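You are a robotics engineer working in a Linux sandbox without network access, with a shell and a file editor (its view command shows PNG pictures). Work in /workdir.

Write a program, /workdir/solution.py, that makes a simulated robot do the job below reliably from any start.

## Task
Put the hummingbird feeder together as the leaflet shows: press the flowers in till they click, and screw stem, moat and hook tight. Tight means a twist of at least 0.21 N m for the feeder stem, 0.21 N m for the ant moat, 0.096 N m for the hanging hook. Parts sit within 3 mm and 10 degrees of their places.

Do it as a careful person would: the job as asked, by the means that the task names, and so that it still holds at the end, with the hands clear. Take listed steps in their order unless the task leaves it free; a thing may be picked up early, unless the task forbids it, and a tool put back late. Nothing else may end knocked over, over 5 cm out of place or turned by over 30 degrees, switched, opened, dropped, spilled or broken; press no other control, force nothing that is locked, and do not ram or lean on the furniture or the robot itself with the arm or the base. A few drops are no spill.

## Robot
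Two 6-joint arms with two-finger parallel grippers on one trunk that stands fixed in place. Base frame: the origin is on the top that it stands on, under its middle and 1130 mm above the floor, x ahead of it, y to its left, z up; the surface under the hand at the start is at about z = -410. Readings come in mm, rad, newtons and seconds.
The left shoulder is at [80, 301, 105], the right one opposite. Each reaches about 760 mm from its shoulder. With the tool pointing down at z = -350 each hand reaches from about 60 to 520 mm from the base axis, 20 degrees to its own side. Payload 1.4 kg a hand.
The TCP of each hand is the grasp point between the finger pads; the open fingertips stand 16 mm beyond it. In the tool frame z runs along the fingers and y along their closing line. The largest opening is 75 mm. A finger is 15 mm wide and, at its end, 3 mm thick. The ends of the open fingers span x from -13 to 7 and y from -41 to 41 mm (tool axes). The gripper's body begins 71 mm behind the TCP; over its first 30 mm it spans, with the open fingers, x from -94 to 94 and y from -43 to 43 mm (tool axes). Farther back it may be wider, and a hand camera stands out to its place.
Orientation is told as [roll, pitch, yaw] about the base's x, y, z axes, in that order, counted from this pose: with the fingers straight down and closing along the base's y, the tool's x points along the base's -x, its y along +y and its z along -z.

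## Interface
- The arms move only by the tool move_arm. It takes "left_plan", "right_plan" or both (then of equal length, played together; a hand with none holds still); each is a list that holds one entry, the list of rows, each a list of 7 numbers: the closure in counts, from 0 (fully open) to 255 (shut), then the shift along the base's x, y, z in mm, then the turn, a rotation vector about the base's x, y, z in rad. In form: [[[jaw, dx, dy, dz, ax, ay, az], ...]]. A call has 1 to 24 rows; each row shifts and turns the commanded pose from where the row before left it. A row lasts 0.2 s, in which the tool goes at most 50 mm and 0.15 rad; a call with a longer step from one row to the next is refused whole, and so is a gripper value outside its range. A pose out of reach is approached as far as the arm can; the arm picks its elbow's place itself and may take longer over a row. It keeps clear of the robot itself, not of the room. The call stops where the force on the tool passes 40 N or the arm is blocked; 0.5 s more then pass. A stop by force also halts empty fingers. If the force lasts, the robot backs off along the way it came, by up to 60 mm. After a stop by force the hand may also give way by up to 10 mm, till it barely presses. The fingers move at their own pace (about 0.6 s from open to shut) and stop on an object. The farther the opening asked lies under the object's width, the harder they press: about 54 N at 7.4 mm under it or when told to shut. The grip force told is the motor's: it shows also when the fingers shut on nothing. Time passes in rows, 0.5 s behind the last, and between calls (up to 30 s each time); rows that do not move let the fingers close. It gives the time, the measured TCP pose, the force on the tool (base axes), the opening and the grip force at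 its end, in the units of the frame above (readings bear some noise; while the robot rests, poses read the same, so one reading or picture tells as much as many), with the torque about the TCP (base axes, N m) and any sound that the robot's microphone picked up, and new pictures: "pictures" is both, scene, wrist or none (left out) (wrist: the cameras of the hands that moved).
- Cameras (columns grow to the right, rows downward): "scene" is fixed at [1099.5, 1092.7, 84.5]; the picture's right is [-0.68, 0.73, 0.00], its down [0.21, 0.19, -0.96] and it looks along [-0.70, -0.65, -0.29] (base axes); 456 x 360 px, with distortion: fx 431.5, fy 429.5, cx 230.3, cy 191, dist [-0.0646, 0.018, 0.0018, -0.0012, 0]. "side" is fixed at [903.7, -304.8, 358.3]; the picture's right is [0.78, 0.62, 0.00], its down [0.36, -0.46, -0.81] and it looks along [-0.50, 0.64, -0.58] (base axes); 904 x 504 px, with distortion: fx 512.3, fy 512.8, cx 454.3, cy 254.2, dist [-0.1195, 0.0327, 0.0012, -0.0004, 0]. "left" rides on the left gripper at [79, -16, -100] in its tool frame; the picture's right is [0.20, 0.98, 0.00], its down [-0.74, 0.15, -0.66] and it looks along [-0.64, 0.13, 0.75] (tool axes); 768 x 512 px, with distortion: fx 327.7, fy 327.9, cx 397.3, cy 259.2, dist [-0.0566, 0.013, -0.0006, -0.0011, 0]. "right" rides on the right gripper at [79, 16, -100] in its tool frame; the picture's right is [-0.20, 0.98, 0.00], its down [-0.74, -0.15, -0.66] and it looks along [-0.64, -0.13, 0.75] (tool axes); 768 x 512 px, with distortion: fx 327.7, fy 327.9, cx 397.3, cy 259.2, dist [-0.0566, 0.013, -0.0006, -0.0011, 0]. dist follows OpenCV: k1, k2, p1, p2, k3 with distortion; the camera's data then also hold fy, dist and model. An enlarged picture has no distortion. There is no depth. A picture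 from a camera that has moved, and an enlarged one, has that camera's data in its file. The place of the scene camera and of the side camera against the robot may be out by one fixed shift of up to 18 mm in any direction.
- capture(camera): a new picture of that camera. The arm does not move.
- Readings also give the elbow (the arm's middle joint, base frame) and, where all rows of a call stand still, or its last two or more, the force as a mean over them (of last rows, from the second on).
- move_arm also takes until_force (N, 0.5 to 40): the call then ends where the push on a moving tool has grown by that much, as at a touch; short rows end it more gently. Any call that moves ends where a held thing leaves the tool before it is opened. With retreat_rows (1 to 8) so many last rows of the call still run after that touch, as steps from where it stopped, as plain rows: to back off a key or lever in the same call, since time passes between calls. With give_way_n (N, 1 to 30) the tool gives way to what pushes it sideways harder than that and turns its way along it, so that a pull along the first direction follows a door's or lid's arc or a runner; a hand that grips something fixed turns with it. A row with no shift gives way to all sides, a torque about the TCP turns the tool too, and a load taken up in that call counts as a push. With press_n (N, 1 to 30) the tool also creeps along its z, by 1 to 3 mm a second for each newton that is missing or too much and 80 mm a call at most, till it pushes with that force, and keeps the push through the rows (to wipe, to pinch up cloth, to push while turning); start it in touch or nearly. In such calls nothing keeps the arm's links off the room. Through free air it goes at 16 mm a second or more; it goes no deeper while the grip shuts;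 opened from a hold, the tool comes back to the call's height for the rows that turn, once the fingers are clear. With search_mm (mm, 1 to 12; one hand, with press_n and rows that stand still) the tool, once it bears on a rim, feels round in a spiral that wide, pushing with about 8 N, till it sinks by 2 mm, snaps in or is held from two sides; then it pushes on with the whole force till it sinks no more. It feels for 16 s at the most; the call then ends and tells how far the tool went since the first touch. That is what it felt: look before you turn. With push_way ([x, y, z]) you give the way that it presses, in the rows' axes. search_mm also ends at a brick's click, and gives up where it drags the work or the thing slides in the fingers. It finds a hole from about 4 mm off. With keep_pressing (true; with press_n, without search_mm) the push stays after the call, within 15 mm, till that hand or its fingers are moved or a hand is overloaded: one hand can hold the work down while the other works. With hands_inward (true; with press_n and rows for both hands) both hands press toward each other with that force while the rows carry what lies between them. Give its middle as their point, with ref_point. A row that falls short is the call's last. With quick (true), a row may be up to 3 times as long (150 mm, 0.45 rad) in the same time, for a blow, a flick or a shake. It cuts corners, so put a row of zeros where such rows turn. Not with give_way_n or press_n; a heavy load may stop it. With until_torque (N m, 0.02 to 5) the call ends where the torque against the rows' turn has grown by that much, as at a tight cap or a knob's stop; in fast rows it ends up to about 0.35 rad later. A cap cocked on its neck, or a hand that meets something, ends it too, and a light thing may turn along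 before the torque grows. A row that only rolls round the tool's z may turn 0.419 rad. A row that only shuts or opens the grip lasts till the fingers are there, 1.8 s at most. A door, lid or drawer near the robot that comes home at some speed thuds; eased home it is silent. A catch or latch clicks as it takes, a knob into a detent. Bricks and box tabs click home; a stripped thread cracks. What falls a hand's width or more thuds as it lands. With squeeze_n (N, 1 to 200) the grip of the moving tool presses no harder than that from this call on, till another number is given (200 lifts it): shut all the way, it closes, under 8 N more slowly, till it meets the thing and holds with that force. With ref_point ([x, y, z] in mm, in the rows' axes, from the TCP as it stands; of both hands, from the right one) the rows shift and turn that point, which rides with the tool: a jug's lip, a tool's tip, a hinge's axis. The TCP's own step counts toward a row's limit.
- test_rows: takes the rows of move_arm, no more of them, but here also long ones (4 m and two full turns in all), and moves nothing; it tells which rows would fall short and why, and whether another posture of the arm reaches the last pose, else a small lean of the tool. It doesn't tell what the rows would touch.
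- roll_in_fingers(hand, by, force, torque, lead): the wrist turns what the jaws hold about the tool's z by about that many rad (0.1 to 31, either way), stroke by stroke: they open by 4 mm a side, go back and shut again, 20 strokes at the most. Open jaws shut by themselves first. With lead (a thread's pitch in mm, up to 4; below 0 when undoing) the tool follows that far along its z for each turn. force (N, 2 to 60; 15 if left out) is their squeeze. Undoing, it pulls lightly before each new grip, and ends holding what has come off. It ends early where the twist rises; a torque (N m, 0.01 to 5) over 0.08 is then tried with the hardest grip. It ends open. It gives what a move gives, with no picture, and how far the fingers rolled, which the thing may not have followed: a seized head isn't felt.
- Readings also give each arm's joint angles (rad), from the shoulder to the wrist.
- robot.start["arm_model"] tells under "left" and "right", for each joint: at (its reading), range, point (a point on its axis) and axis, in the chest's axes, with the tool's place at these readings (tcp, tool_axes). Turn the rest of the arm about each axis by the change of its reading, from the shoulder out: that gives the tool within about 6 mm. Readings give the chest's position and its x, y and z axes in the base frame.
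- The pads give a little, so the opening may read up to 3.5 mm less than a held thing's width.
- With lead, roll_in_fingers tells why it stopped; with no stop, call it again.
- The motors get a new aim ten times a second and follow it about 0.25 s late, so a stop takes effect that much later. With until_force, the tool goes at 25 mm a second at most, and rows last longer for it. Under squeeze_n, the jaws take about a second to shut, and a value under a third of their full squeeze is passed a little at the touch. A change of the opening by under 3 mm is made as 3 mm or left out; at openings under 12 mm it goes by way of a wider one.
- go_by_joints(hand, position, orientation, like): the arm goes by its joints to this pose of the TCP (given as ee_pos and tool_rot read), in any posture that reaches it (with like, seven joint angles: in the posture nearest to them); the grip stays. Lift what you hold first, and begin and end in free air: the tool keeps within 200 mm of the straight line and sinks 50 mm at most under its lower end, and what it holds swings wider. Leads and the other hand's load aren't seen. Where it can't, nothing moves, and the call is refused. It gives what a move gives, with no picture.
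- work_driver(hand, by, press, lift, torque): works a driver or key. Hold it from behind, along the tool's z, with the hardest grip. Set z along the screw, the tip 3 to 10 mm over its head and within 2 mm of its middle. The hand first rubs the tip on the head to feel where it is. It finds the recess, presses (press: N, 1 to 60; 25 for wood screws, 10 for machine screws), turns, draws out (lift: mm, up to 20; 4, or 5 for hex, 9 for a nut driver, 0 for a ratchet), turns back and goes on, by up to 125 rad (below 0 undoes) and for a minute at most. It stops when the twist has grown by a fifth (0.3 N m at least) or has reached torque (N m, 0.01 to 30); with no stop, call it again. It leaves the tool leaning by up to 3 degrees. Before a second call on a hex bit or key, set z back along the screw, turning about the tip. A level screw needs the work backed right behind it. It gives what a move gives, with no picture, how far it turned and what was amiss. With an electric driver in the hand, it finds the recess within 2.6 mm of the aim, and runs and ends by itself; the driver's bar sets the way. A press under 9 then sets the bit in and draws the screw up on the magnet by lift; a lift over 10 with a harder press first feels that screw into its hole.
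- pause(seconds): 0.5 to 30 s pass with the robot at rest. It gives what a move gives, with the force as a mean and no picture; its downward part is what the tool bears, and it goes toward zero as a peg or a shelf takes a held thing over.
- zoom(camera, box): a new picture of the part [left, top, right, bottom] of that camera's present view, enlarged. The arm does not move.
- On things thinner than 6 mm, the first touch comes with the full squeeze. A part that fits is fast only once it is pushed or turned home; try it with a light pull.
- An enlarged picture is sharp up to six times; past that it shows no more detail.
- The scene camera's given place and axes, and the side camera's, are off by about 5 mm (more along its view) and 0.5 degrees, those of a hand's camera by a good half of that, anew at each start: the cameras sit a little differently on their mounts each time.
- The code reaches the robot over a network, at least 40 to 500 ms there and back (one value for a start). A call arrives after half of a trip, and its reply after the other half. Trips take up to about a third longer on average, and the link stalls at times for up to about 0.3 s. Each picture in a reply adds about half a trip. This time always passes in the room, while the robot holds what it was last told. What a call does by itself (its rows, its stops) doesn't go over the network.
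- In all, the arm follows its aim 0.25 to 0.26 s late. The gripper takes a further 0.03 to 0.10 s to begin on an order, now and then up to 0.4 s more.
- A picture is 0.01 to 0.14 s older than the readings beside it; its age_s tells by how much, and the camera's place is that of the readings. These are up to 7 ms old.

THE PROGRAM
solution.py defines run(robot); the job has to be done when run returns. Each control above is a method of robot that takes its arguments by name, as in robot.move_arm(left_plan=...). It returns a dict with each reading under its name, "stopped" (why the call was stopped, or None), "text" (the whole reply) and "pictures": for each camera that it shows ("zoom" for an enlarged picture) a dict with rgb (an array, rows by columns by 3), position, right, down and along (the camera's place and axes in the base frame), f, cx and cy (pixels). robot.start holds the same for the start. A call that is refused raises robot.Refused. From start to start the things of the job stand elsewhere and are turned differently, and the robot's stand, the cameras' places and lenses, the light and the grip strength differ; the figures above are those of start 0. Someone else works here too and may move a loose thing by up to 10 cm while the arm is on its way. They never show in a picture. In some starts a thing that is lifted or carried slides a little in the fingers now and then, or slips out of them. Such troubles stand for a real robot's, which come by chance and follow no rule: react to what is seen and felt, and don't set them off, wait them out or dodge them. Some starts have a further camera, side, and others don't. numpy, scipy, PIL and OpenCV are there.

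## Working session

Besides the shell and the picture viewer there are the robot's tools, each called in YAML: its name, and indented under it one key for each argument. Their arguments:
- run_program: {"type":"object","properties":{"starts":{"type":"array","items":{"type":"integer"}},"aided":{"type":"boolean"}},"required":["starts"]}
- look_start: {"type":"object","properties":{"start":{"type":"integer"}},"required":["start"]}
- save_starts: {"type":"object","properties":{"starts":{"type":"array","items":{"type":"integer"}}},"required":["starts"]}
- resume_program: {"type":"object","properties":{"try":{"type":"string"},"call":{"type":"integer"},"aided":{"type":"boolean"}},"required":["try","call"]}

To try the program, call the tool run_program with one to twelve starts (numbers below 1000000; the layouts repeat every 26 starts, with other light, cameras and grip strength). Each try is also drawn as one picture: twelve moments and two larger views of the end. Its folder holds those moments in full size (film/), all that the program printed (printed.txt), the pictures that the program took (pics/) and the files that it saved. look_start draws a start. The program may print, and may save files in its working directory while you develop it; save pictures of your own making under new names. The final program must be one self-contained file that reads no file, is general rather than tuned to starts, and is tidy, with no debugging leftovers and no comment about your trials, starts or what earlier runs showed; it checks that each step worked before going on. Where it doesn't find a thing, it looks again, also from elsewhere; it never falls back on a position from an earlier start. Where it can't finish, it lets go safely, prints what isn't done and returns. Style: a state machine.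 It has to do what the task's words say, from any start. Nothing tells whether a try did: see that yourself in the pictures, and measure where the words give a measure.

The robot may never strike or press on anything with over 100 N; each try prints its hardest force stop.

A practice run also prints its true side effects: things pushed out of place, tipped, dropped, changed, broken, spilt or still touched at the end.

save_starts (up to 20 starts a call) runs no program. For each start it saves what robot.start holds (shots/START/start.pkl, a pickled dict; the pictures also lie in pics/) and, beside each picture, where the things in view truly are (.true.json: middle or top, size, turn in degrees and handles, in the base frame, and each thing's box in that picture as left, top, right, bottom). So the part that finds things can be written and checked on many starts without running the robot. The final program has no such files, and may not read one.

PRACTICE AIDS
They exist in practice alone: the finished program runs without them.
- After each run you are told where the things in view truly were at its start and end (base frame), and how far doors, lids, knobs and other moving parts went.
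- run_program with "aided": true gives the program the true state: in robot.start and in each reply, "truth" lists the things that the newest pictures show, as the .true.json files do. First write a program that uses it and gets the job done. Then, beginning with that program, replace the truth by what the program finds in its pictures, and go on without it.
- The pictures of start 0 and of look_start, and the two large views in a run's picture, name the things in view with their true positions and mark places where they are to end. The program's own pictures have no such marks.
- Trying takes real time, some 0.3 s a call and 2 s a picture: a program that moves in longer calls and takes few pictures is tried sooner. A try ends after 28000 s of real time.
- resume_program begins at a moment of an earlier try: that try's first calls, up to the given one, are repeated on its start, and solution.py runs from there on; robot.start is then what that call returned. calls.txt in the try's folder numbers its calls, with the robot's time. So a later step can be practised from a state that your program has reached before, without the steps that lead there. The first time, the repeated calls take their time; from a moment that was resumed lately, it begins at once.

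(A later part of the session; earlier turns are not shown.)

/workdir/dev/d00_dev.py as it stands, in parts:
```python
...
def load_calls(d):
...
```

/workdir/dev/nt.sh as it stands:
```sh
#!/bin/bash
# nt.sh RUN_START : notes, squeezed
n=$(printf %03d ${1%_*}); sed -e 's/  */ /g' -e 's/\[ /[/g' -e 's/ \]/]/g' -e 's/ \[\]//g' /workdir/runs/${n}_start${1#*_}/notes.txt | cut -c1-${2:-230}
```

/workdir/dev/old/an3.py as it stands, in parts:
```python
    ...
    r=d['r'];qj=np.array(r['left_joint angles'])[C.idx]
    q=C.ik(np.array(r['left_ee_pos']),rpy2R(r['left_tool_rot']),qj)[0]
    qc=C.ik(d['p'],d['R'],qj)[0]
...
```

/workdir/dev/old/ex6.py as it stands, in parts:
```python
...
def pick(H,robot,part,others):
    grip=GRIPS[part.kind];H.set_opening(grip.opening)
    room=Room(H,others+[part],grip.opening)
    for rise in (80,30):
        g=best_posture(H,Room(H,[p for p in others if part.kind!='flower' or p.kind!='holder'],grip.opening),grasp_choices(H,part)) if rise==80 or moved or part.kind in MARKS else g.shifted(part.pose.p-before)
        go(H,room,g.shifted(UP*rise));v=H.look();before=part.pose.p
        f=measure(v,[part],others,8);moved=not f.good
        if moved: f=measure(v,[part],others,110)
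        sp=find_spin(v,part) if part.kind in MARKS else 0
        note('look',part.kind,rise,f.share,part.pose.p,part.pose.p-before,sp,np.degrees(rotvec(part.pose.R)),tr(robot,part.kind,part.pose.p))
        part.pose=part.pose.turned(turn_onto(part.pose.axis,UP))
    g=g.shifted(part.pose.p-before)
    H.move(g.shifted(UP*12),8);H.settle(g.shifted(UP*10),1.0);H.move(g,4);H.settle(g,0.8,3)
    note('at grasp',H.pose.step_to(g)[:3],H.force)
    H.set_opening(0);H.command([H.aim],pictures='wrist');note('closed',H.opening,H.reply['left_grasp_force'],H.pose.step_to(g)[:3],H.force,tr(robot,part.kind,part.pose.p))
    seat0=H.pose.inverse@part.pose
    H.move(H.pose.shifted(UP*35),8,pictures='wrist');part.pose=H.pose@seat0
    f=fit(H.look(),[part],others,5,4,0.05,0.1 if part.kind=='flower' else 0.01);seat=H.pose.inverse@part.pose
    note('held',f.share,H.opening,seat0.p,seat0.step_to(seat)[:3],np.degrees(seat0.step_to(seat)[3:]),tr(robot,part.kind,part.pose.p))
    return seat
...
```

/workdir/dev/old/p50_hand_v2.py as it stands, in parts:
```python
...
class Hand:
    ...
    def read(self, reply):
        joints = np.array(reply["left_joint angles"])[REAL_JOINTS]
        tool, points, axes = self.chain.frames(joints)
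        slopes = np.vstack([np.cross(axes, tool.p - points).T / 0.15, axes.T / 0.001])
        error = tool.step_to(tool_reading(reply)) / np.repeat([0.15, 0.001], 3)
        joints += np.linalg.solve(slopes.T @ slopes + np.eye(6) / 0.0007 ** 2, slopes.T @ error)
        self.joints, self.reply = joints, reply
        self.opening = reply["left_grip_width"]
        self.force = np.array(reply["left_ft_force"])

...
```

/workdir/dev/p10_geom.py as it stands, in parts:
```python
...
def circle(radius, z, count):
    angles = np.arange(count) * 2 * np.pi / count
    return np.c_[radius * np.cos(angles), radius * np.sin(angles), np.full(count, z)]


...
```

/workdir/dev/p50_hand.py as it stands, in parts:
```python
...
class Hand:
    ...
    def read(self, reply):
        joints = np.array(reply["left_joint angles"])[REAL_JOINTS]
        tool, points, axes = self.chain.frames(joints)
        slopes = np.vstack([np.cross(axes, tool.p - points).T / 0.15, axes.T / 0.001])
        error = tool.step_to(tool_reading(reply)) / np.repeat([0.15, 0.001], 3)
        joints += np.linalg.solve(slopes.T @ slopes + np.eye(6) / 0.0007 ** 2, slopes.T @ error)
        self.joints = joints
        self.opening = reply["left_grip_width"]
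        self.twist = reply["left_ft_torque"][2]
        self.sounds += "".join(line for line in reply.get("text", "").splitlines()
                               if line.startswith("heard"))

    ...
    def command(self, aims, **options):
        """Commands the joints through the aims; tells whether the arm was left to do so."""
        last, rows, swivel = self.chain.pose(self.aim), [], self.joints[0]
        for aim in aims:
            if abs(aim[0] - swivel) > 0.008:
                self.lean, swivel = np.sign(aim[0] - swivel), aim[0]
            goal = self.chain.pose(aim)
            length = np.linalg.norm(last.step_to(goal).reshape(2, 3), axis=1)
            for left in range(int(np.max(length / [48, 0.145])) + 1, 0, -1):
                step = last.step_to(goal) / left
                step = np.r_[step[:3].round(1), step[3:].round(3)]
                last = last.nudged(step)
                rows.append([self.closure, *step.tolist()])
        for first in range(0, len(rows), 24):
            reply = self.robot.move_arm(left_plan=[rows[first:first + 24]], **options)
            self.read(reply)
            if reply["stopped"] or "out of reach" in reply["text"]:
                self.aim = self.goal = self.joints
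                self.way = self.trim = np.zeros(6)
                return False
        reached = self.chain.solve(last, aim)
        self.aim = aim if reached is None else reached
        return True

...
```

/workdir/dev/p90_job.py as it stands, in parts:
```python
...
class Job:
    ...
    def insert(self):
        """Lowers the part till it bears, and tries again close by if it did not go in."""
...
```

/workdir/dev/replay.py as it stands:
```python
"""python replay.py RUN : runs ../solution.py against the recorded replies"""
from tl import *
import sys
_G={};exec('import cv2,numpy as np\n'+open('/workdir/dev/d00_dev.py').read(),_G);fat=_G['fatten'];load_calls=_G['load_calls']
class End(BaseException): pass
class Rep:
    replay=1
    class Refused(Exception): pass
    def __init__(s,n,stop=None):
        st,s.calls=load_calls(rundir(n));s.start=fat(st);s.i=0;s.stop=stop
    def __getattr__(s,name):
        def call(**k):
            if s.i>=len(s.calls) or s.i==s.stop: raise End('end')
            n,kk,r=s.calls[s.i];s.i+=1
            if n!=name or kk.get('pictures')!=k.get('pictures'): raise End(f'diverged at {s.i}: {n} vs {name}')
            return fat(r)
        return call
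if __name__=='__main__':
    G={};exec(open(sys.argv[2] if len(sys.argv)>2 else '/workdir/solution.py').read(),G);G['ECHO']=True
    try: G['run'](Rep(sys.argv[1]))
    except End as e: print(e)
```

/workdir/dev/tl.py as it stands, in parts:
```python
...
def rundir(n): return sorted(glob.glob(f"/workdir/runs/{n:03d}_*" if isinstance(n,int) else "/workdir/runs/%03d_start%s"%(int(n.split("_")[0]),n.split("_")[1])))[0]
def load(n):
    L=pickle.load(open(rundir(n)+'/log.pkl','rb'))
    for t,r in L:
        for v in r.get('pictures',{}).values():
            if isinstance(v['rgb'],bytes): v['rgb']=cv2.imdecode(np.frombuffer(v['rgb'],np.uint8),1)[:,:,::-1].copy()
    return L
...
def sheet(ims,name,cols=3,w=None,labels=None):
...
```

```bash
cd /workdir/dev; cat > ct.py <<'E'
"""python ct.py RUN a b : texts and readings of calls a..b"""
from replay import *
np.set_printoptions(precision=2,suppress=True,linewidth=200)
st,calls=load_calls(rundir(sys.argv[1]))
for i in range(int(sys.argv[2]),int(sys.argv[3])+1):
    n,k,r=calls[i-1]
    rows=np.array(k['left_plan'][0]) if 'left_plan' in k else None
    print(i,n,{a:b for a,b in k.items() if a!='left_plan'},'' if rows is None else (len(rows),rows[-1,0],rows[:,1:].sum(0)),r.get('t'),r.get('left_ee_pos'),r.get('left_tool_rot'),r.get('left_ft_force'),r.get('left_grip_width'),r.get('left_grasp_force'),r.get('stopped'))
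    if len(sys.argv)>4: print('    ',r['text'][:int(sys.argv[4])].replace('\n',' | '))
E
python ct.py 22_12 57 69 330
```

```text
57 move_arm {} (4, np.float64(201.0), array([  0.3,  -0.2, -11.1,  -0. ,  -0. ,   0. ])) 128.8 [257.3, 66.4, -391.0] [0.016, 0.077, -0.475] [-1.5, 0.7, 5.1] 16.0 0.1 None
     t: 128.8 | left_ee_pos: [257.3, 66.4, -391.0] | left_tool_rot: [0.016, 0.077, -0.475] | left_ft_force: [-1.5, 0.7, 5.1] | left_ft_torque: [-0.03, 0.02, 0.01] | left_grip_width: 16.0 | left_grasp_force: 0.1 | left_joint angles: [0.815, 1.653, 0.0, 1.396, 0.169, 1.559, 0.339] | left_elbow: [253.9, 94.0, 84.0] | right_ee_pos: [300.5, -250.6, 111.6] | 
58 move_arm {} (1, np.float64(255.0), array([0., 0., 0., 0., 0., 0.])) 129.9 [257.8, 65.4, -391.2] [0.009, 0.075, -0.477] [-0.9, 0.4, 4.3] 2.7 49.6 None
     t: 129.9 | left_ee_pos: [257.8, 65.4, -391.2] | left_tool_rot: [0.009, 0.075, -0.477] | left_ft_force: [-0.9, 0.4, 4.3] | left_mean force: [-0.92, 0.06, 3.05] | left_ft_torque: [-0.03, 0.02, 0.0] | left_grip_width: 2.7 | left_grasp_force: 49.6 | left_joint angles: [0.815, 1.653, 0.0, 1.396, 0.166, 1.555, 0.339] | left_elbow: [254.1, 93.9, 82.8] | r
59 move_arm {} (6, np.float64(255.0), array([ 4.  , -5.8 , 54.1 , -0.01, -0.  , -0.  ])) 131.8 [256.3, 67.4, -347.7] [0.011, 0.08, -0.476] [-0.2, -0.4, -2.2] 0.0 38.2 stopped in row 6 (left hand): the held thing left the tool; the commanded pose is now the measured one
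     t: 131.8 | left_ee_pos: [256.3, 67.4, -347.7] | left_tool_rot: [0.011, 0.08, -0.476] | left_ft_force: [-0.2, -0.4, -2.2] | left_ft_torque: [-0.02, -0.04, -0.01] | left_grip_width: 0.0 | left_grasp_force: 38.2 | left_joint angles: [0.813, 1.487, 0.0, 1.569, 0.166, 1.553, 0.335] | left_elbow: [255.2, 94.0, 126.9] | right_ee_pos: [300.5, -250.6, 111
60 move_arm {} (2, np.float64(255.0), array([0., 0., 0., 0., 0., 0.])) 133.0 [256.2, 67.4, -347.8] [0.011, 0.08, -0.476] [0.8, 0.2, 0.0] 0.0 38.1 None
     t: 133.0 | left_ee_pos: [256.2, 67.4, -347.8] | left_tool_rot: [0.011, 0.08, -0.476] | left_ft_force: [0.8, 0.2, 0.0] | left_mean force: [0.2, 0.03, -0.08] | left_ft_torque: [-0.01, -0.01, 0.02] | left_grip_width: 0.0 | left_grasp_force: 38.1 | left_joint angles: [0.813, 1.487, 0.0, 1.569, 0.164, 1.553, 0.335] | left_elbow: [254.0, 94.1, 127.0] | r
61 move_arm {} (2, np.float64(255.0), array([-0.1,  0. , -0.2, -0. ,  0. ,  0. ])) 134.1 [256.2, 67.4, -347.8] [0.011, 0.08, -0.476] [-0.1, 0.7, 0.2] 0.0 38.5 None
     t: 134.1 | left_ee_pos: [256.2, 67.4, -347.8] | left_tool_rot: [0.011, 0.08, -0.476] | left_ft_force: [-0.1, 0.7, 0.2] | left_ft_torque: [-0.02, 0.02, 0.0] | left_grip_width: 0.0 | left_grasp_force: 38.5 | left_joint angles: [0.813, 1.487, 0.0, 1.569, 0.164, 1.553, 0.335] | left_elbow: [254.0, 94.1, 127.0] | right_ee_pos: [300.3, -250.6, 111.5] | r
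62 move_arm {} (1, np.float64(201.0), array([0., 0., 0., 0., 0., 0.])) 135.3 [256.1, 67.3, -347.8] [0.011, 0.08, -0.476] [-0.6, 0.4, -0.9] 16.0 0.1 None
     t: 135.3 | left_ee_pos: [256.1, 67.3, -347.8] | left_tool_rot: [0.011, 0.08, -0.476] | left_ft_force: [-0.6, 0.4, -0.9] | left_mean force: [-0.04, -0.14, 0.36] | left_ft_torque: [0.02, -0.02, -0.02] | left_grip_width: 16.0 | left_grasp_force: 0.1 | left_joint angles: [0.813, 1.487, 0.0, 1.569, 0.164, 1.553, 0.335] | left_elbow: [254.0, 94.1, 127.
63 move_arm {} (8, np.float64(201.0), array([-1.5, -1.2, 63.6,  0. ,  0. ,  0. ])) 137.6 [254.1, 68.7, -289.7] [0.011, 0.082, -0.478] [0.2, -0.2, -1.2] 16.0 0.1 None
     t: 137.6 | left_ee_pos: [254.1, 68.7, -289.7] | left_tool_rot: [0.011, 0.082, -0.478] | left_ft_force: [0.2, -0.2, -1.2] | left_ft_torque: [-0.02, 0.0, -0.04] | left_grip_width: 16.0 | left_grasp_force: 0.1 | left_joint angles: [0.815, 1.274, 0.0, 1.744, 0.204, 1.553, 0.335] | left_elbow: [247.1, 102.0, 182.1] | right_ee_pos: [300.3, -250.6, 111.
64 move_arm {} (18, np.float64(201.0), array([ 15.6 ,  26.1 , 205.5 ,   0.19,   0.31,  -0.35])) 140.6 [281.4, 76.2, -146.1] [0.168, -0.061, -0.492] [-0.5, 0.4, 0.0] 16.0 0.2 stopped in row 12 (left hand): the force on the tool passed its limit at 41 N (the readings are from after the stop); the commanded pose is now the measured one
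     t: 140.6 | left_ee_pos: [281.4, 76.2, -146.1] | left_tool_rot: [0.168, -0.061, -0.492] | left_ft_force: [-0.5, 0.4, 0.0] | left_ft_torque: [0.0, -0.04, 0.02] | left_grip_width: 16.0 | left_grasp_force: 0.2 | left_joint angles: [0.838, 0.766, 0.0, 1.965, 0.408, 1.749, 0.349] | left_elbow: [195.8, 148.7, 295.1] | right_ee_pos: [300.4, -250.8, 111.6
65 move_arm {} (2, np.float64(201.0), array([0., 0., 0., 0., 0., 0.])) 141.8 [276.1, 79.3, -145.6] [0.164, -0.035, -0.492] [-0.5, 0.1, -1.0] 16.0 0.0 None
     t: 141.8 | left_ee_pos: [276.1, 79.3, -145.6] | left_tool_rot: [0.164, -0.035, -0.492] | left_ft_force: [-0.5, 0.1, -1.0] | left_mean force: [0.39, -0.43, -0.02] | left_ft_torque: [0.03, -0.01, 0.02] | left_grip_width: 16.0 | left_grasp_force: 0.0 | left_joint angles: [0.836, 0.766, 0.0, 1.965, 0.431, 1.737, 0.349] | left_elbow: [195.8, 148.7, 29
66 move_arm {} (2, np.float64(201.0), array([-5.2 ,  3.1 ,  0.6 ,  0.01,  0.03,  0.  ])) 142.9 [275.5, 80.1, -145.2] [0.164, -0.03, -0.493] [0.6, 0.7, -1.6] 16.0 0.0 None
     t: 142.9 | left_ee_pos: [275.5, 80.1, -145.2] | left_tool_rot: [0.164, -0.03, -0.493] | left_ft_force: [0.6, 0.7, -1.6] | left_ft_torque: [0.04, -0.13, 0.02] | left_grip_width: 16.0 | left_grasp_force: 0.0 | left_joint angles: [0.836, 0.768, 0.0, 1.965, 0.438, 1.735, 0.349] | left_elbow: [195.8, 148.7, 295.1] | right_ee_pos: [300.4, -250.6, 111.6
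67 move_arm {} (1, np.float64(201.0), array([0., 0., 0., 0., 0., 0.])) 143.8 [275.5, 80.1, -145.2] [0.164, -0.03, -0.493] [0.5, 1.0, -0.5] 16.0 0.1 None
     t: 143.8 | left_ee_pos: [275.5, 80.1, -145.2] | left_tool_rot: [0.164, -0.03, -0.493] | left_ft_force: [0.5, 1.0, -0.5] | left_mean force: [-0.19, 0.35, -0.87] | left_ft_torque: [0.09, -0.09, 0.01] | left_grip_width: 16.0 | left_grasp_force: 0.1 | left_joint angles: [0.836, 0.768, 0.0, 1.965, 0.438, 1.735, 0.349] | left_elbow: [195.8, 148.7, 295.
68 move_arm {} (11, np.float64(201.0), array([47.8 , 62.4 , 67.5 ,  0.07,  0.51, -0.06])) 146.7 [315.5, 147.2, -74.9] [-0.045, 0.475, -0.609] [-0.6, 1.5, 0.1] 16.0 0.1 None
     t: 146.7 | left_ee_pos: [315.5, 147.2, -74.9] | left_tool_rot: [-0.045, 0.475, -0.609] | left_ft_force: [-0.6, 1.5, 0.1] | left_ft_torque: [0.01, 0.01, 0.05] | left_grip_width: 16.0 | left_grasp_force: 0.1 | left_joint angles: [0.541, 0.958, 0.0, 1.435, 1.225, 1.559, -0.061] | left_elbow: [262.1, 179.0, 256.9] | right_ee_pos: [300.4, -250.6, 111.
69 move_arm {} (9, np.float64(201.0), array([ -0.4 ,   2.4 , -11.9 ,  -0.  ,  -0.  ,   0.01])) 149.3 [315.5, 148.6, -84.7] [-0.046, 0.473, -0.608] [0.1, 0.4, 0.1] 16.0 0.0 None
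     t: 149.3 | left_ee_pos: [315.5, 148.6, -84.7] | left_tool_rot: [-0.046, 0.473, -0.608] | left_ft_force: [0.1, 0.4, 0.1] | left_mean force: [-0.36, 0.29, 0.34] | left_ft_torque: [0.02, 0.02, 0.02] | left_grip_width: 16.0 | left_grasp_force: 0.0 | left_joint angles: [0.536, 0.976, 0.0, 1.442, 1.197, 1.557, -0.063] | left_elbow: [265.3, 178.0, 252.8
```

View /workdir/runs/022_start12/film.png

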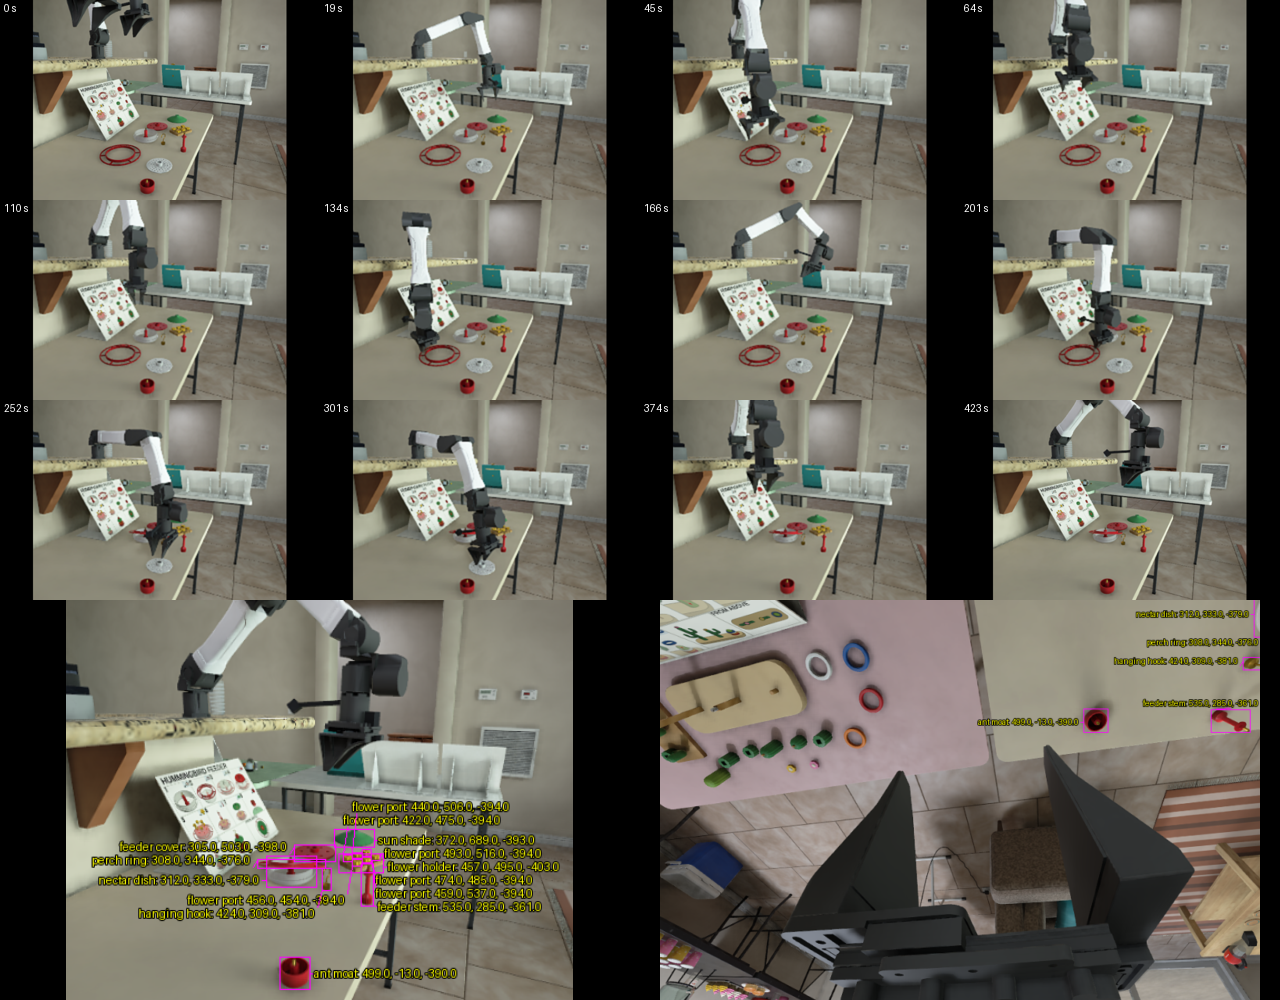

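```bash
cd /workdir; ls shots | tr '\n' ' '; cat > /tmp/sh.py <<'E'
import pickle,numpy as np,cv2,sys
sys.path.insert(0,'/workdir/dev')
from tl import sheet
ims=[];L=[]
for s in (12,0,3,7,15,21):
    st=pickle.load(open(f'/workdir/shots/{s}/start.pkl','rb'))
    p=st['pictures']['scene'];im=cv2.resize(p['rgb'],None,fx=2,fy=2,interpolation=cv2.INTER_CUBIC)
    R=np.array([p['right'],p['down'],p['along']]);K=np.array([[p['f'],0,p['cx']],[0,p.get('fy',p['f']),p['cy']],[0,0,1]])
    for x,c in ((150,(255,0,0)),(200,(0,0,255))):
      for z in (0,):
        P=np.array([(x,y,z) for y in range(-700,900,25)],float)
        q=cv2.projectPoints((P-p['position'])@R.T,np.zeros(3),np.zeros(3),K,np.array(p['dist']))[0][:,0]*2+.5
        for u in q: cv2.circle(im,tuple(np.int32(u)),1,c,-1)
    ims.append(im);L.append(f"{s} {np.round(p['position'])}")
sheet(ims,'s1',3,600,L)
E
python /tmp/sh.py
```

```text
0 1 10 11 12 13 14 15 16 17 18 19 2 20 21 22 23 24 25 3 4 5 6 7 8 9 /tmp/sh.py:13: RuntimeWarning: invalid value encountered in cast
  for u in q: cv2.circle(im,tuple(np.int32(u)),1,c,-1)
```

View /workdir/pics/s1.png

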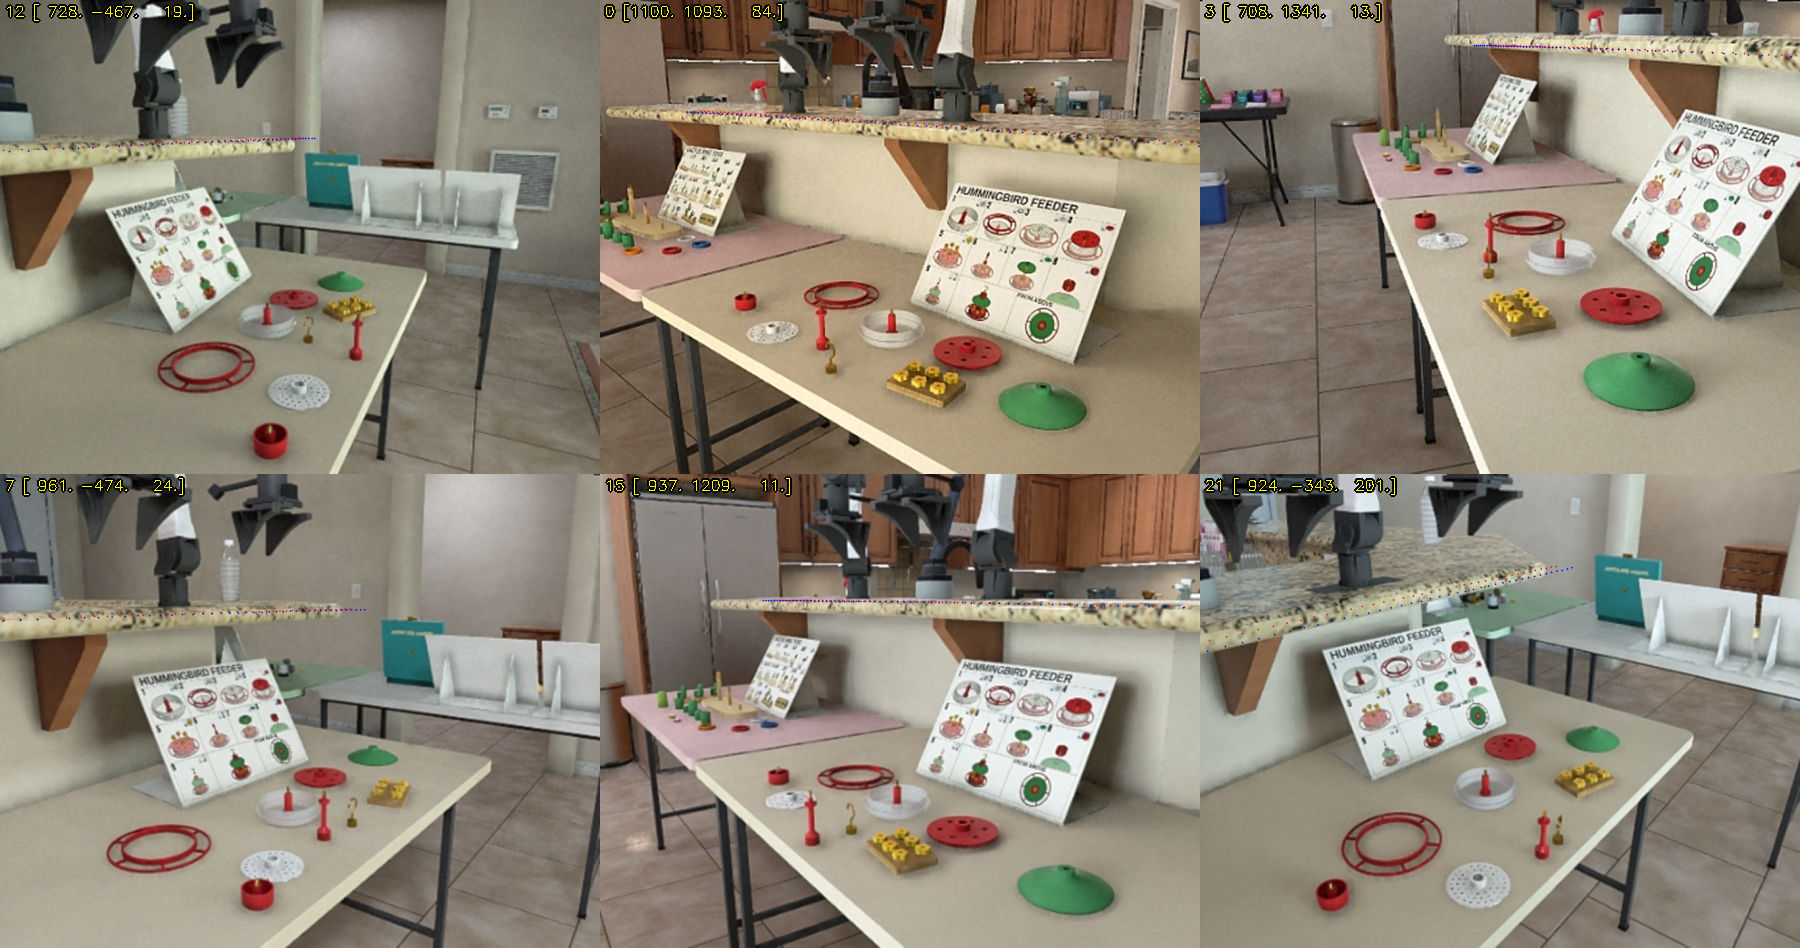

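```bash
cd /workdir; cat > /tmp/sh.py <<'E'
import pickle,numpy as np,cv2,sys
sys.path.insert(0,'/workdir/dev')
from tl import sheet
C=[]
for s in range(26):
    st=pickle.load(open(f'/workdir/shots/{s}/start.pkl','rb'))
    for c in ('scene','side'):
        if c in st['pictures']: C.append((st['pictures'][c]['position'][2],s,c,st['pictures'][c]))
C.sort(key=lambda c:-c[0])
ims=[];L=[]
for _,s,c,p in C:
    R=np.array([p['right'],p['down'],p['along']]);K=np.array([[p['f'],0,p['cx']],[0,p.get('fy',p['f']),p['cy']],[0,0,1]])
    pr=lambda P:cv2.projectPoints((np.array(P,float)-p['position'])@R.T,np.zeros(3),np.zeros(3),K,np.array(p['dist']))[0][:,0]
    u,v=pr([(170,250,0)])[0]
    if not(60<u<p['rgb'].shape[1]-60 and 30<v<p['rgb'].shape[0]-40): continue
    x0,y0=int(u-60),int(v-30)
    im=cv2.resize(p['rgb'][y0:y0+70,x0:x0+120],None,fx=4,fy=4,interpolation=cv2.INTER_CUBIC)
    for x,z,col in ((140,0,(255,0,0)),(170,0,(0,160,0)),(200,0,(0,0,255)),(170,-40,(255,0,255))):
        for q in pr([(x,y,z) for y in range(0,600,20)]): cv2.circle(im,tuple(np.int32((q-[x0,y0])*4+1.5)),1,col,-1)
    ims.append(im);L.append(f"{s} {np.round(p['position'])}")
sheet(ims[:9],'s1',3,480,L)
E
python /tmp/sh.py
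```

```text
(no output)
```

View /workdir/pics/s1.png

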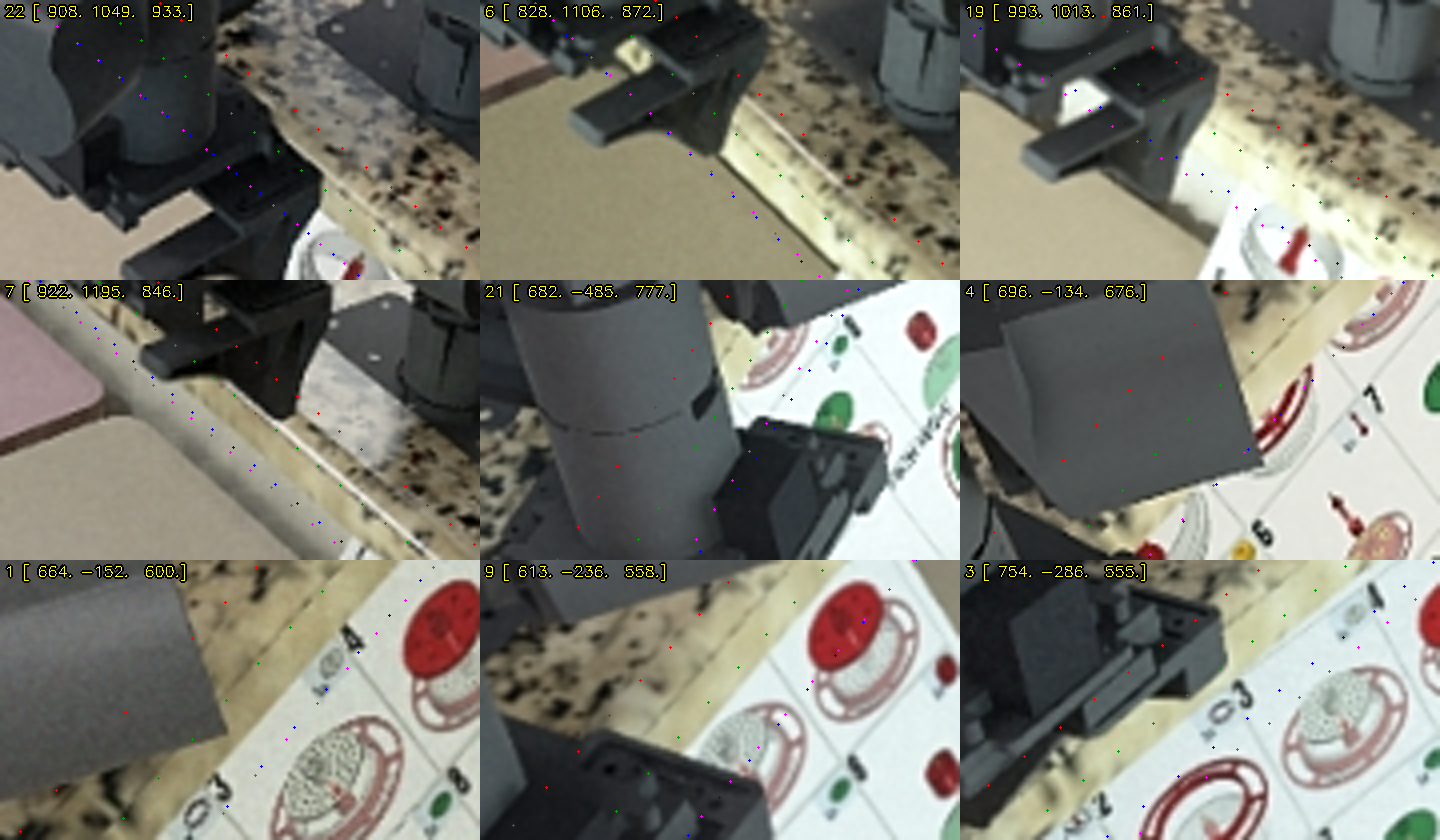

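```bash
cd /workdir; for s in 1 2 3 4 5 6 7 8 9 10 11; do echo -n "$s: "; dev/nt.sh 22_$s 200 | grep -E "\] check" | awk '{printf "%s ", $3}'; echo -n " | probes:"; dev/nt.sh 22_$s 200 | grep -E "lower" | grep -v "(0, 0)" | wc -l | tr '\n' ' '; echo -n " wide held:";  dev/nt.sh 22_$s | grep -c "held 12" | tr '\n' ' '; echo -n " looks:"; dev/nt.sh 22_$s | grep -c "\] look" | tr '\n' ' '; echo -n " insert-downs:";dev/nt.sh 22_$s | grep -c "feeder 0 True"; done; echo; for s in 1 2 3 4 5 6 7 8 9 10 11; do dev/nt.sh 22_$s 160 | grep -E "held" | python3 -c "
import sys,re
for l in sys.stdin:
    m=re.match(r'\[(\d+)\] held (\d+) ([\d.]+) \[(.*?)\] \[(.*?)\]',l)
    d=[float(x) for x in m.group(4).split()];t=[float(x) for x in m.group(5).split()]
    if max(map(abs,d))>2.2 or max(map(abs,t))>3 or float(m.group(3))<0.62: print('$s',l.strip())
"; done | head -70
```

```text
1: 0.71 0.00 0.00 0.87 0.59 0.84 0.88 0.90 0.88 0.96  | probes:48  wide held:8  looks:18  insert-downs:11
2: 0.84 0.00 0.00 0.84 0.97 0.88 0.90 0.91 0.94 0.99  | probes:49  wide held:1  looks:18  insert-downs:10
3: 0.85 0.00 0.00 0.88 0.98 0.98 0.98 0.98 0.97 1.00  | probes:53  wide held:1  looks:18  insert-downs:15
4: 0.88 0.00 0.00 0.87 0.89 0.88 0.88 0.90 0.89 0.88  | probes:57  wide held:3  looks:18  insert-downs:16
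5: 0.76 0.00 0.00 0.89 0.99 0.89 0.98 0.99 0.99 0.98  | probes:42  wide held:5  looks:18  insert-downs:8
6: 0.85 0.00 0.00 0.87 0.93 0.87 0.88 0.88 0.84 0.87  | probes:48  wide held:5  looks:18  insert-downs:11
7: 0.71 0.00 0.00 0.90 0.89 0.82 0.89 0.87 0.87 0.83  | probes:53  wide held:12  looks:18  insert-downs:15
8: 0.76 0.00 0.00 0.88 0.94 0.92 0.93 1.00 0.97 0.96  | probes:46  wide held:1  looks:18  insert-downs:10
9: 0.82 0.00 0.00 0.92 0.86 0.85 0.91 0.90 0.91 0.89  | probes:47  wide held:4  looks:18  insert-downs:11
10: 0.74 0.00 0.00 0.89 0.77 0.86 0.89 0.91 0.91 0.98  | probes:47  wide held:2  looks:18  insert-downs:11
11: 0.81 0.00 0.00 0.89 0.87 0.83 0.89 0.88 0.89 0.88  | probes:51  wide held:6  looks:18  insert-downs:12

1 [162] held 12 0.82 [1.98 -1.1 -2.35] [-0.45 -1.47] T(394 522 z46 y99 t0) [393.68 511.44 44.52]
1 [174] held 3 0.63 [2.92 -2.17 0.01] [-0.08 -0.28] T(355 275 z47 y90 t1) [352.33 264.97 46.44]
1 [210] held 12 0.85 [3.7 -1.82 -2.53] [-1.17 -1.96] T(398 484 z47 y101 t0) [399.12 472.62 45.22]
1 [224] held 3 0.88 [2.75 -0.61 0.] [0.06 -0.41] T(375 310 z47 y125 t0) [372.27 300.49 46.22]
2 [60] held 3 0.95 [-2.3 3.61 -0.] [-0.29 -0.27] T(253 93 z43 y69 t1) [253.2 86.63 44.24]
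3 [173] held 3 0.88 [2.88 -0.24 0.] [-0.08 -0.15] T(351 313 z46 y57 t1) [351.38 314.21 45.89]
4 [59] held 3 0.95 [-2.74 3.89 -0.02] [0.9 -0.2] T(286 58 z42 y72 t1) [293.11 56.04 44.69]
4 [169] held 3 0.85 [4.35 -1.64 0.01] [-0.13 -0.47] T(399 289 z47 y-14 t0) [404.97 288.79 46.53]
5 [61] held 3 0.96 [3.27 -9.05 0.01] [-0.79 -0.61] T(293 40 z42 y113 t1) [285.29 38.06 42.57]
6 [59] held 3 0.96 [-3.23 3.18 -0.] [-0.17 0.07] T(255 121 z44 y82 t1) [254.02 109.25 44.12]
6 [159] held 12 0.83 [3.26 0.25 -2.48] [3.22 -1.18] T(432 548 z44 y108 t3) [435.15 536.41 42.29]
6 [164] held 12 0.84 [4.62 2.07 -2.84] [1.54 -2.24] T(392 324 z45 y143 t2) [393.42 314.01 43.99]
6 [172] held 3 0.79 [3.34 1.08 0.] [0.22 -0.33] T(390 325 z46 y142 t1) [389.55 314.59 45.76]
6 [172] held 12 0.82 [4.95 1.88 -0.82] [1.38 -2.29] T(390 325 z46 y142 t1) [391.16 315.39 44.93]
7 [59] held 3 0.76 [-2.86 3.18 -0.02] [0.4 -0.01] T(262 62 z42 y81 t1) [264.28 58.84 43.56]
7 [59] held 12 0.78 [-2.86 2.93 -0.56] [0.08 -0.05] T(262 62 z42 y81 t1) [264.28 58.59 43.02]
7 [87] held 3 0.56 [1.43 -1.28 0.] [-0.36 -0.27] T(470 122 z41 y89 t0) [473.43 119.2 41.13]
7 [87] held 12 0.97 [-0.21 0.48 2.49] [-0.55 1.07] T(470 122 z41 y89 t0) [471.79 120.97 43.61]
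7 [162] held 3 0.94 [2.97 -0.71 0.] [0.02 -0.29] T(394 266 z47 y67 t1) [395.01 265.95 47.11]
7 [195] held 12 0.82 [3.25 -1.24 -2.24] [-2.16 -1.7] T(460 503 z45 y108 t1) [461.1 501.39 43.6]
7 [200] held 12 0.77 [2.56 0.5 -1.61] [0.24 -2.37] T(412 303 z47 y125 t0) [412.58 303.5 46.25]
7 [310] held 12 0.78 [-2.46 -0.56 1.43] [-0.67 2.25] T(350 333 z84 y133 t0) [345.72 332.75 85.42]
8 [59] held 3 0.80 [-2.5 2.03 -0.] [-0.31 -0.33] T(286 64 z42 y90 t1) [287.24 64.79 43.98]
9 [59] held 12 0.77 [-2.45 2.19 0.94] [-0.2 0.06] T(284 86 z44 y87 t0) [286.31 78.63 45.27]
10 [59] held 3 0.94 [0.76 -2.63 0.01] [-0.31 0.21] T(298 76 z43 y108 t0) [296.86 66.18 43.41]
10 [166] held 3 0.85 [3.21 0.08 0.01] [-0.01 -0.2] T(362 298 z47 y124 t0) [363.93 289.63 45.95]
11 [59] held 3 0.95 [0.88 -2.24 0.01] [-0.61 0.01] T(286 75 z43 y110 t1) [280.36 72.13 43.33]
11 [157] held 12 0.78 [4.06 -1.96 -2.49] [-2.3 -0.32] T(393 565 z46 y106 t2) [388.13 563.5 45.02]
11 [160] held 12 0.84 [2.68 0.14 -1.23] [-0.52 -3.59] T(408 294 z81 y122 t1) [401.84 293.47 81.8]
11 [162] held 12 0.88 [4.35 0.43 -2.57] [-0.48 -3.17] T(409 295 z45 y122 t1) [404.53 294.18 44.31]
11 [170] held 3 0.87 [3.55 0.18 0.01] [-0.13 -0.38] T(406 294 z46 y124 t0) [400.85 293.35 45.03]
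11 [233] held 3 0.86 [2.32 0.63 0.] [0.25 -0.49] T(398 335 z48 y133 t1) [392.54 335.14 46.96]
```

```bash
cd /workdir/dev; cat > hd.py <<'E'
"""python hd.py RUNNO : end state vs start for each start"""
from replay import *
import os
for d in sorted(glob.glob('/workdir/runs/%03d_*'%int(sys.argv[1])),key=lambda d:int(d.split('start')[1])):
    if not os.path.exists(d+'/calls.pkl'): print(d,'none');continue
    st,calls=load_calls(d)
    T={}
    for r in [st]+[c[2] for c in calls]:
        for t in r.get('truth') or []:
            if t['name'] in('flower holder','nectar dish'): T.setdefault(t['name'],[]).append(np.r_[t['centre'][:2],t['yaw']])
    print(d.split('/')[-1],calls[-1][2].get('t'),len(calls),{k:(np.round(v[-1]-v[0]).tolist()) for k,v in T.items()},open(d+'/printed.txt').read().strip()[-100:])
E
python hd.py 22; python - <<'E'
from replay import *
st,calls=load_calls(rundir('22_3'))
for t in st['truth']: print(t)
E
```

```text
022_start1 661.1 404 {'nectar dish': [-1.0, 0.0, -1.0], 'flower holder': [-18.0, -9.0, 2.0]} The feeder is put together.
022_start2 617.7 381 {'nectar dish': [-3.0, 1.0, 1.0], 'flower holder': [-32.0, -18.0, 4.0]} The feeder is put together.
022_start3 753.8 438 {'nectar dish': [-7.0, 1.0, -1.0], 'flower holder': [-15.0, -11.0, 2.0]} The feeder is put together.
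022_start4 690.6 432 {'nectar dish': [3.0, 1.0, 1.0], 'flower holder': [-20.0, -9.0, -3.0]} The feeder is put together.
022_start5 699.9 381 {'nectar dish': [-13.0, 1.0, 0.0], 'flower holder': [-25.0, -11.0, -1.0]} The feeder is put together.
022_start6 688.0 420 {'nectar dish': [-3.0, 1.0, 0.0], 'flower holder': [-25.0, -17.0, 2.0]} The feeder is put together.
022_start7 868.6 436 {'nectar dish': [2.0, 2.0, 0.0], 'flower holder': [-26.0, -17.0, 2.0]} The feeder is put together.
022_start8 673.1 404 {'nectar dish': [-5.0, 0.0, 1.0], 'flower holder': [-21.0, -10.0, -1.0]} The feeder is put together.
022_start9 735.5 407 {'nectar dish': [-4.0, 1.0, 2.0], 'flower holder': [-22.0, -14.0, 3.0]} The feeder is put together.
022_start10 706.6 390 {'nectar dish': [-9.0, 1.0, 0.0], 'flower holder': [-18.0, -9.0, -1.0]} The feeder is put together.
022_start11 668.4 408 {'nectar dish': [-8.0, 0.0, 0.0], 'flower holder': [-21.0, -18.0, 2.0]} The feeder is put together.
022_start12 422.6 218 {'nectar dish': [-3.0, 1.0, 1.0], 'flower holder': [0.0, 0.0, 0.0]} Not done: guard, cover, flower, flower, flower, flower, flower, flower (the arm has no way there).
{'name': 'nectar dish', 'centre': [312.0, 325.0, -379.0], 'size': [132.0, 132.0, 62.0], 'yaw': 83.0, 'tilt': 0, 'foot_top_z': [-410.0, -348.0]}
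{'name': 'perch ring', 'centre': [289.0, 49.0, -404.0], 'size': [180.0, 180.0, 11.0], 'yaw': 119.0, 'tilt': 0, 'foot_top_z': [-410.0, -399.0]}
{'name': 'insect guard', 'centre': [494.0, 123.0, -402.0], 'size': [104.0, 104.0, 16.0], 'yaw': 101.0, 'tilt': 0, 'foot_top_z': [-410.0, -394.0]}
{'name': 'feeder cover', 'centre': [291.0, 537.0, -398.0], 'size': [128.0, 128.0, 24.0], 'yaw': 81.0, 'tilt': 0, 'foot_top_z': [-410.0, -386.0]}
{'name': 'sun shade', 'centre': [365.0, 737.0, -393.0], 'size': [138.0, 138.0, 34.0], 'yaw': 113.0, 'tilt': 0, 'foot_top_z': [-410.0, -376.0]}
{'name': 'flower port', 'centre': [477.0, 484.0, -394.0], 'size': [25.0, 25.0, 21.0], 'yaw': 95.0, 'tilt': 0, 'foot_top_z': [-405.0, -384.0]}
{'name': 'flower port', 'centre': [474.0, 520.0, -394.0], 'size': [25.0, 25.0, 21.0], 'yaw': 95.0, 'tilt': 0, 'foot_top_z': [-405.0, -384.0]}
{'name': 'flower port', 'centre': [471.0, 556.0, -394.0], 'size': [25.0, 25.0, 21.0], 'yaw': 95.0, 'tilt': 0, 'foot_top_z': [-405.0, -384.0]}
{'name': 'flower port', 'centre': [438.0, 480.0, -394.0], 'size': [25.0, 25.0, 21.0], 'yaw': 95.0, 'tilt': 0, 'foot_top_z': [-405.0, -384.0]}
{'name': 'flower port', 'centre': [434.0, 516.0, -394.0], 'size': [25.0, 25.0, 21.0], 'yaw': 95.0, 'tilt': 0, 'foot_top_z': [-405.0, -384.0]}
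{'name': 'flower port', 'centre': [431.0, 552.0, -394.0], 'size': [25.0, 25.0, 21.0], 'yaw': 95.0, 'tilt': 0, 'foot_top_z': [-405.0, -384.0]}
{'name': 'feeder stem', 'centre': [430.0, 266.0, -361.0], 'size': [26.0, 26.0, 97.0], 'yaw': 57.0, 'tilt': 0, 'foot_top_z': [-410.0, -313.0]}
{'name': 'ant moat', 'centre': [512.0, 7.0, -390.0], 'size': [48.0, 48.0, 39.0], 'yaw': 89.0, 'tilt': 0, 'foot_top_z': [-410.0, -371.0]}
{'name': 'hanging hook', 'centre': [454.0, 343.0, -381.0], 'size': [30.0, 20.0, 59.0], 'yaw': 85.0, 'tilt': 0, 'foot_top_z': [-410.0, -351.0]}
```

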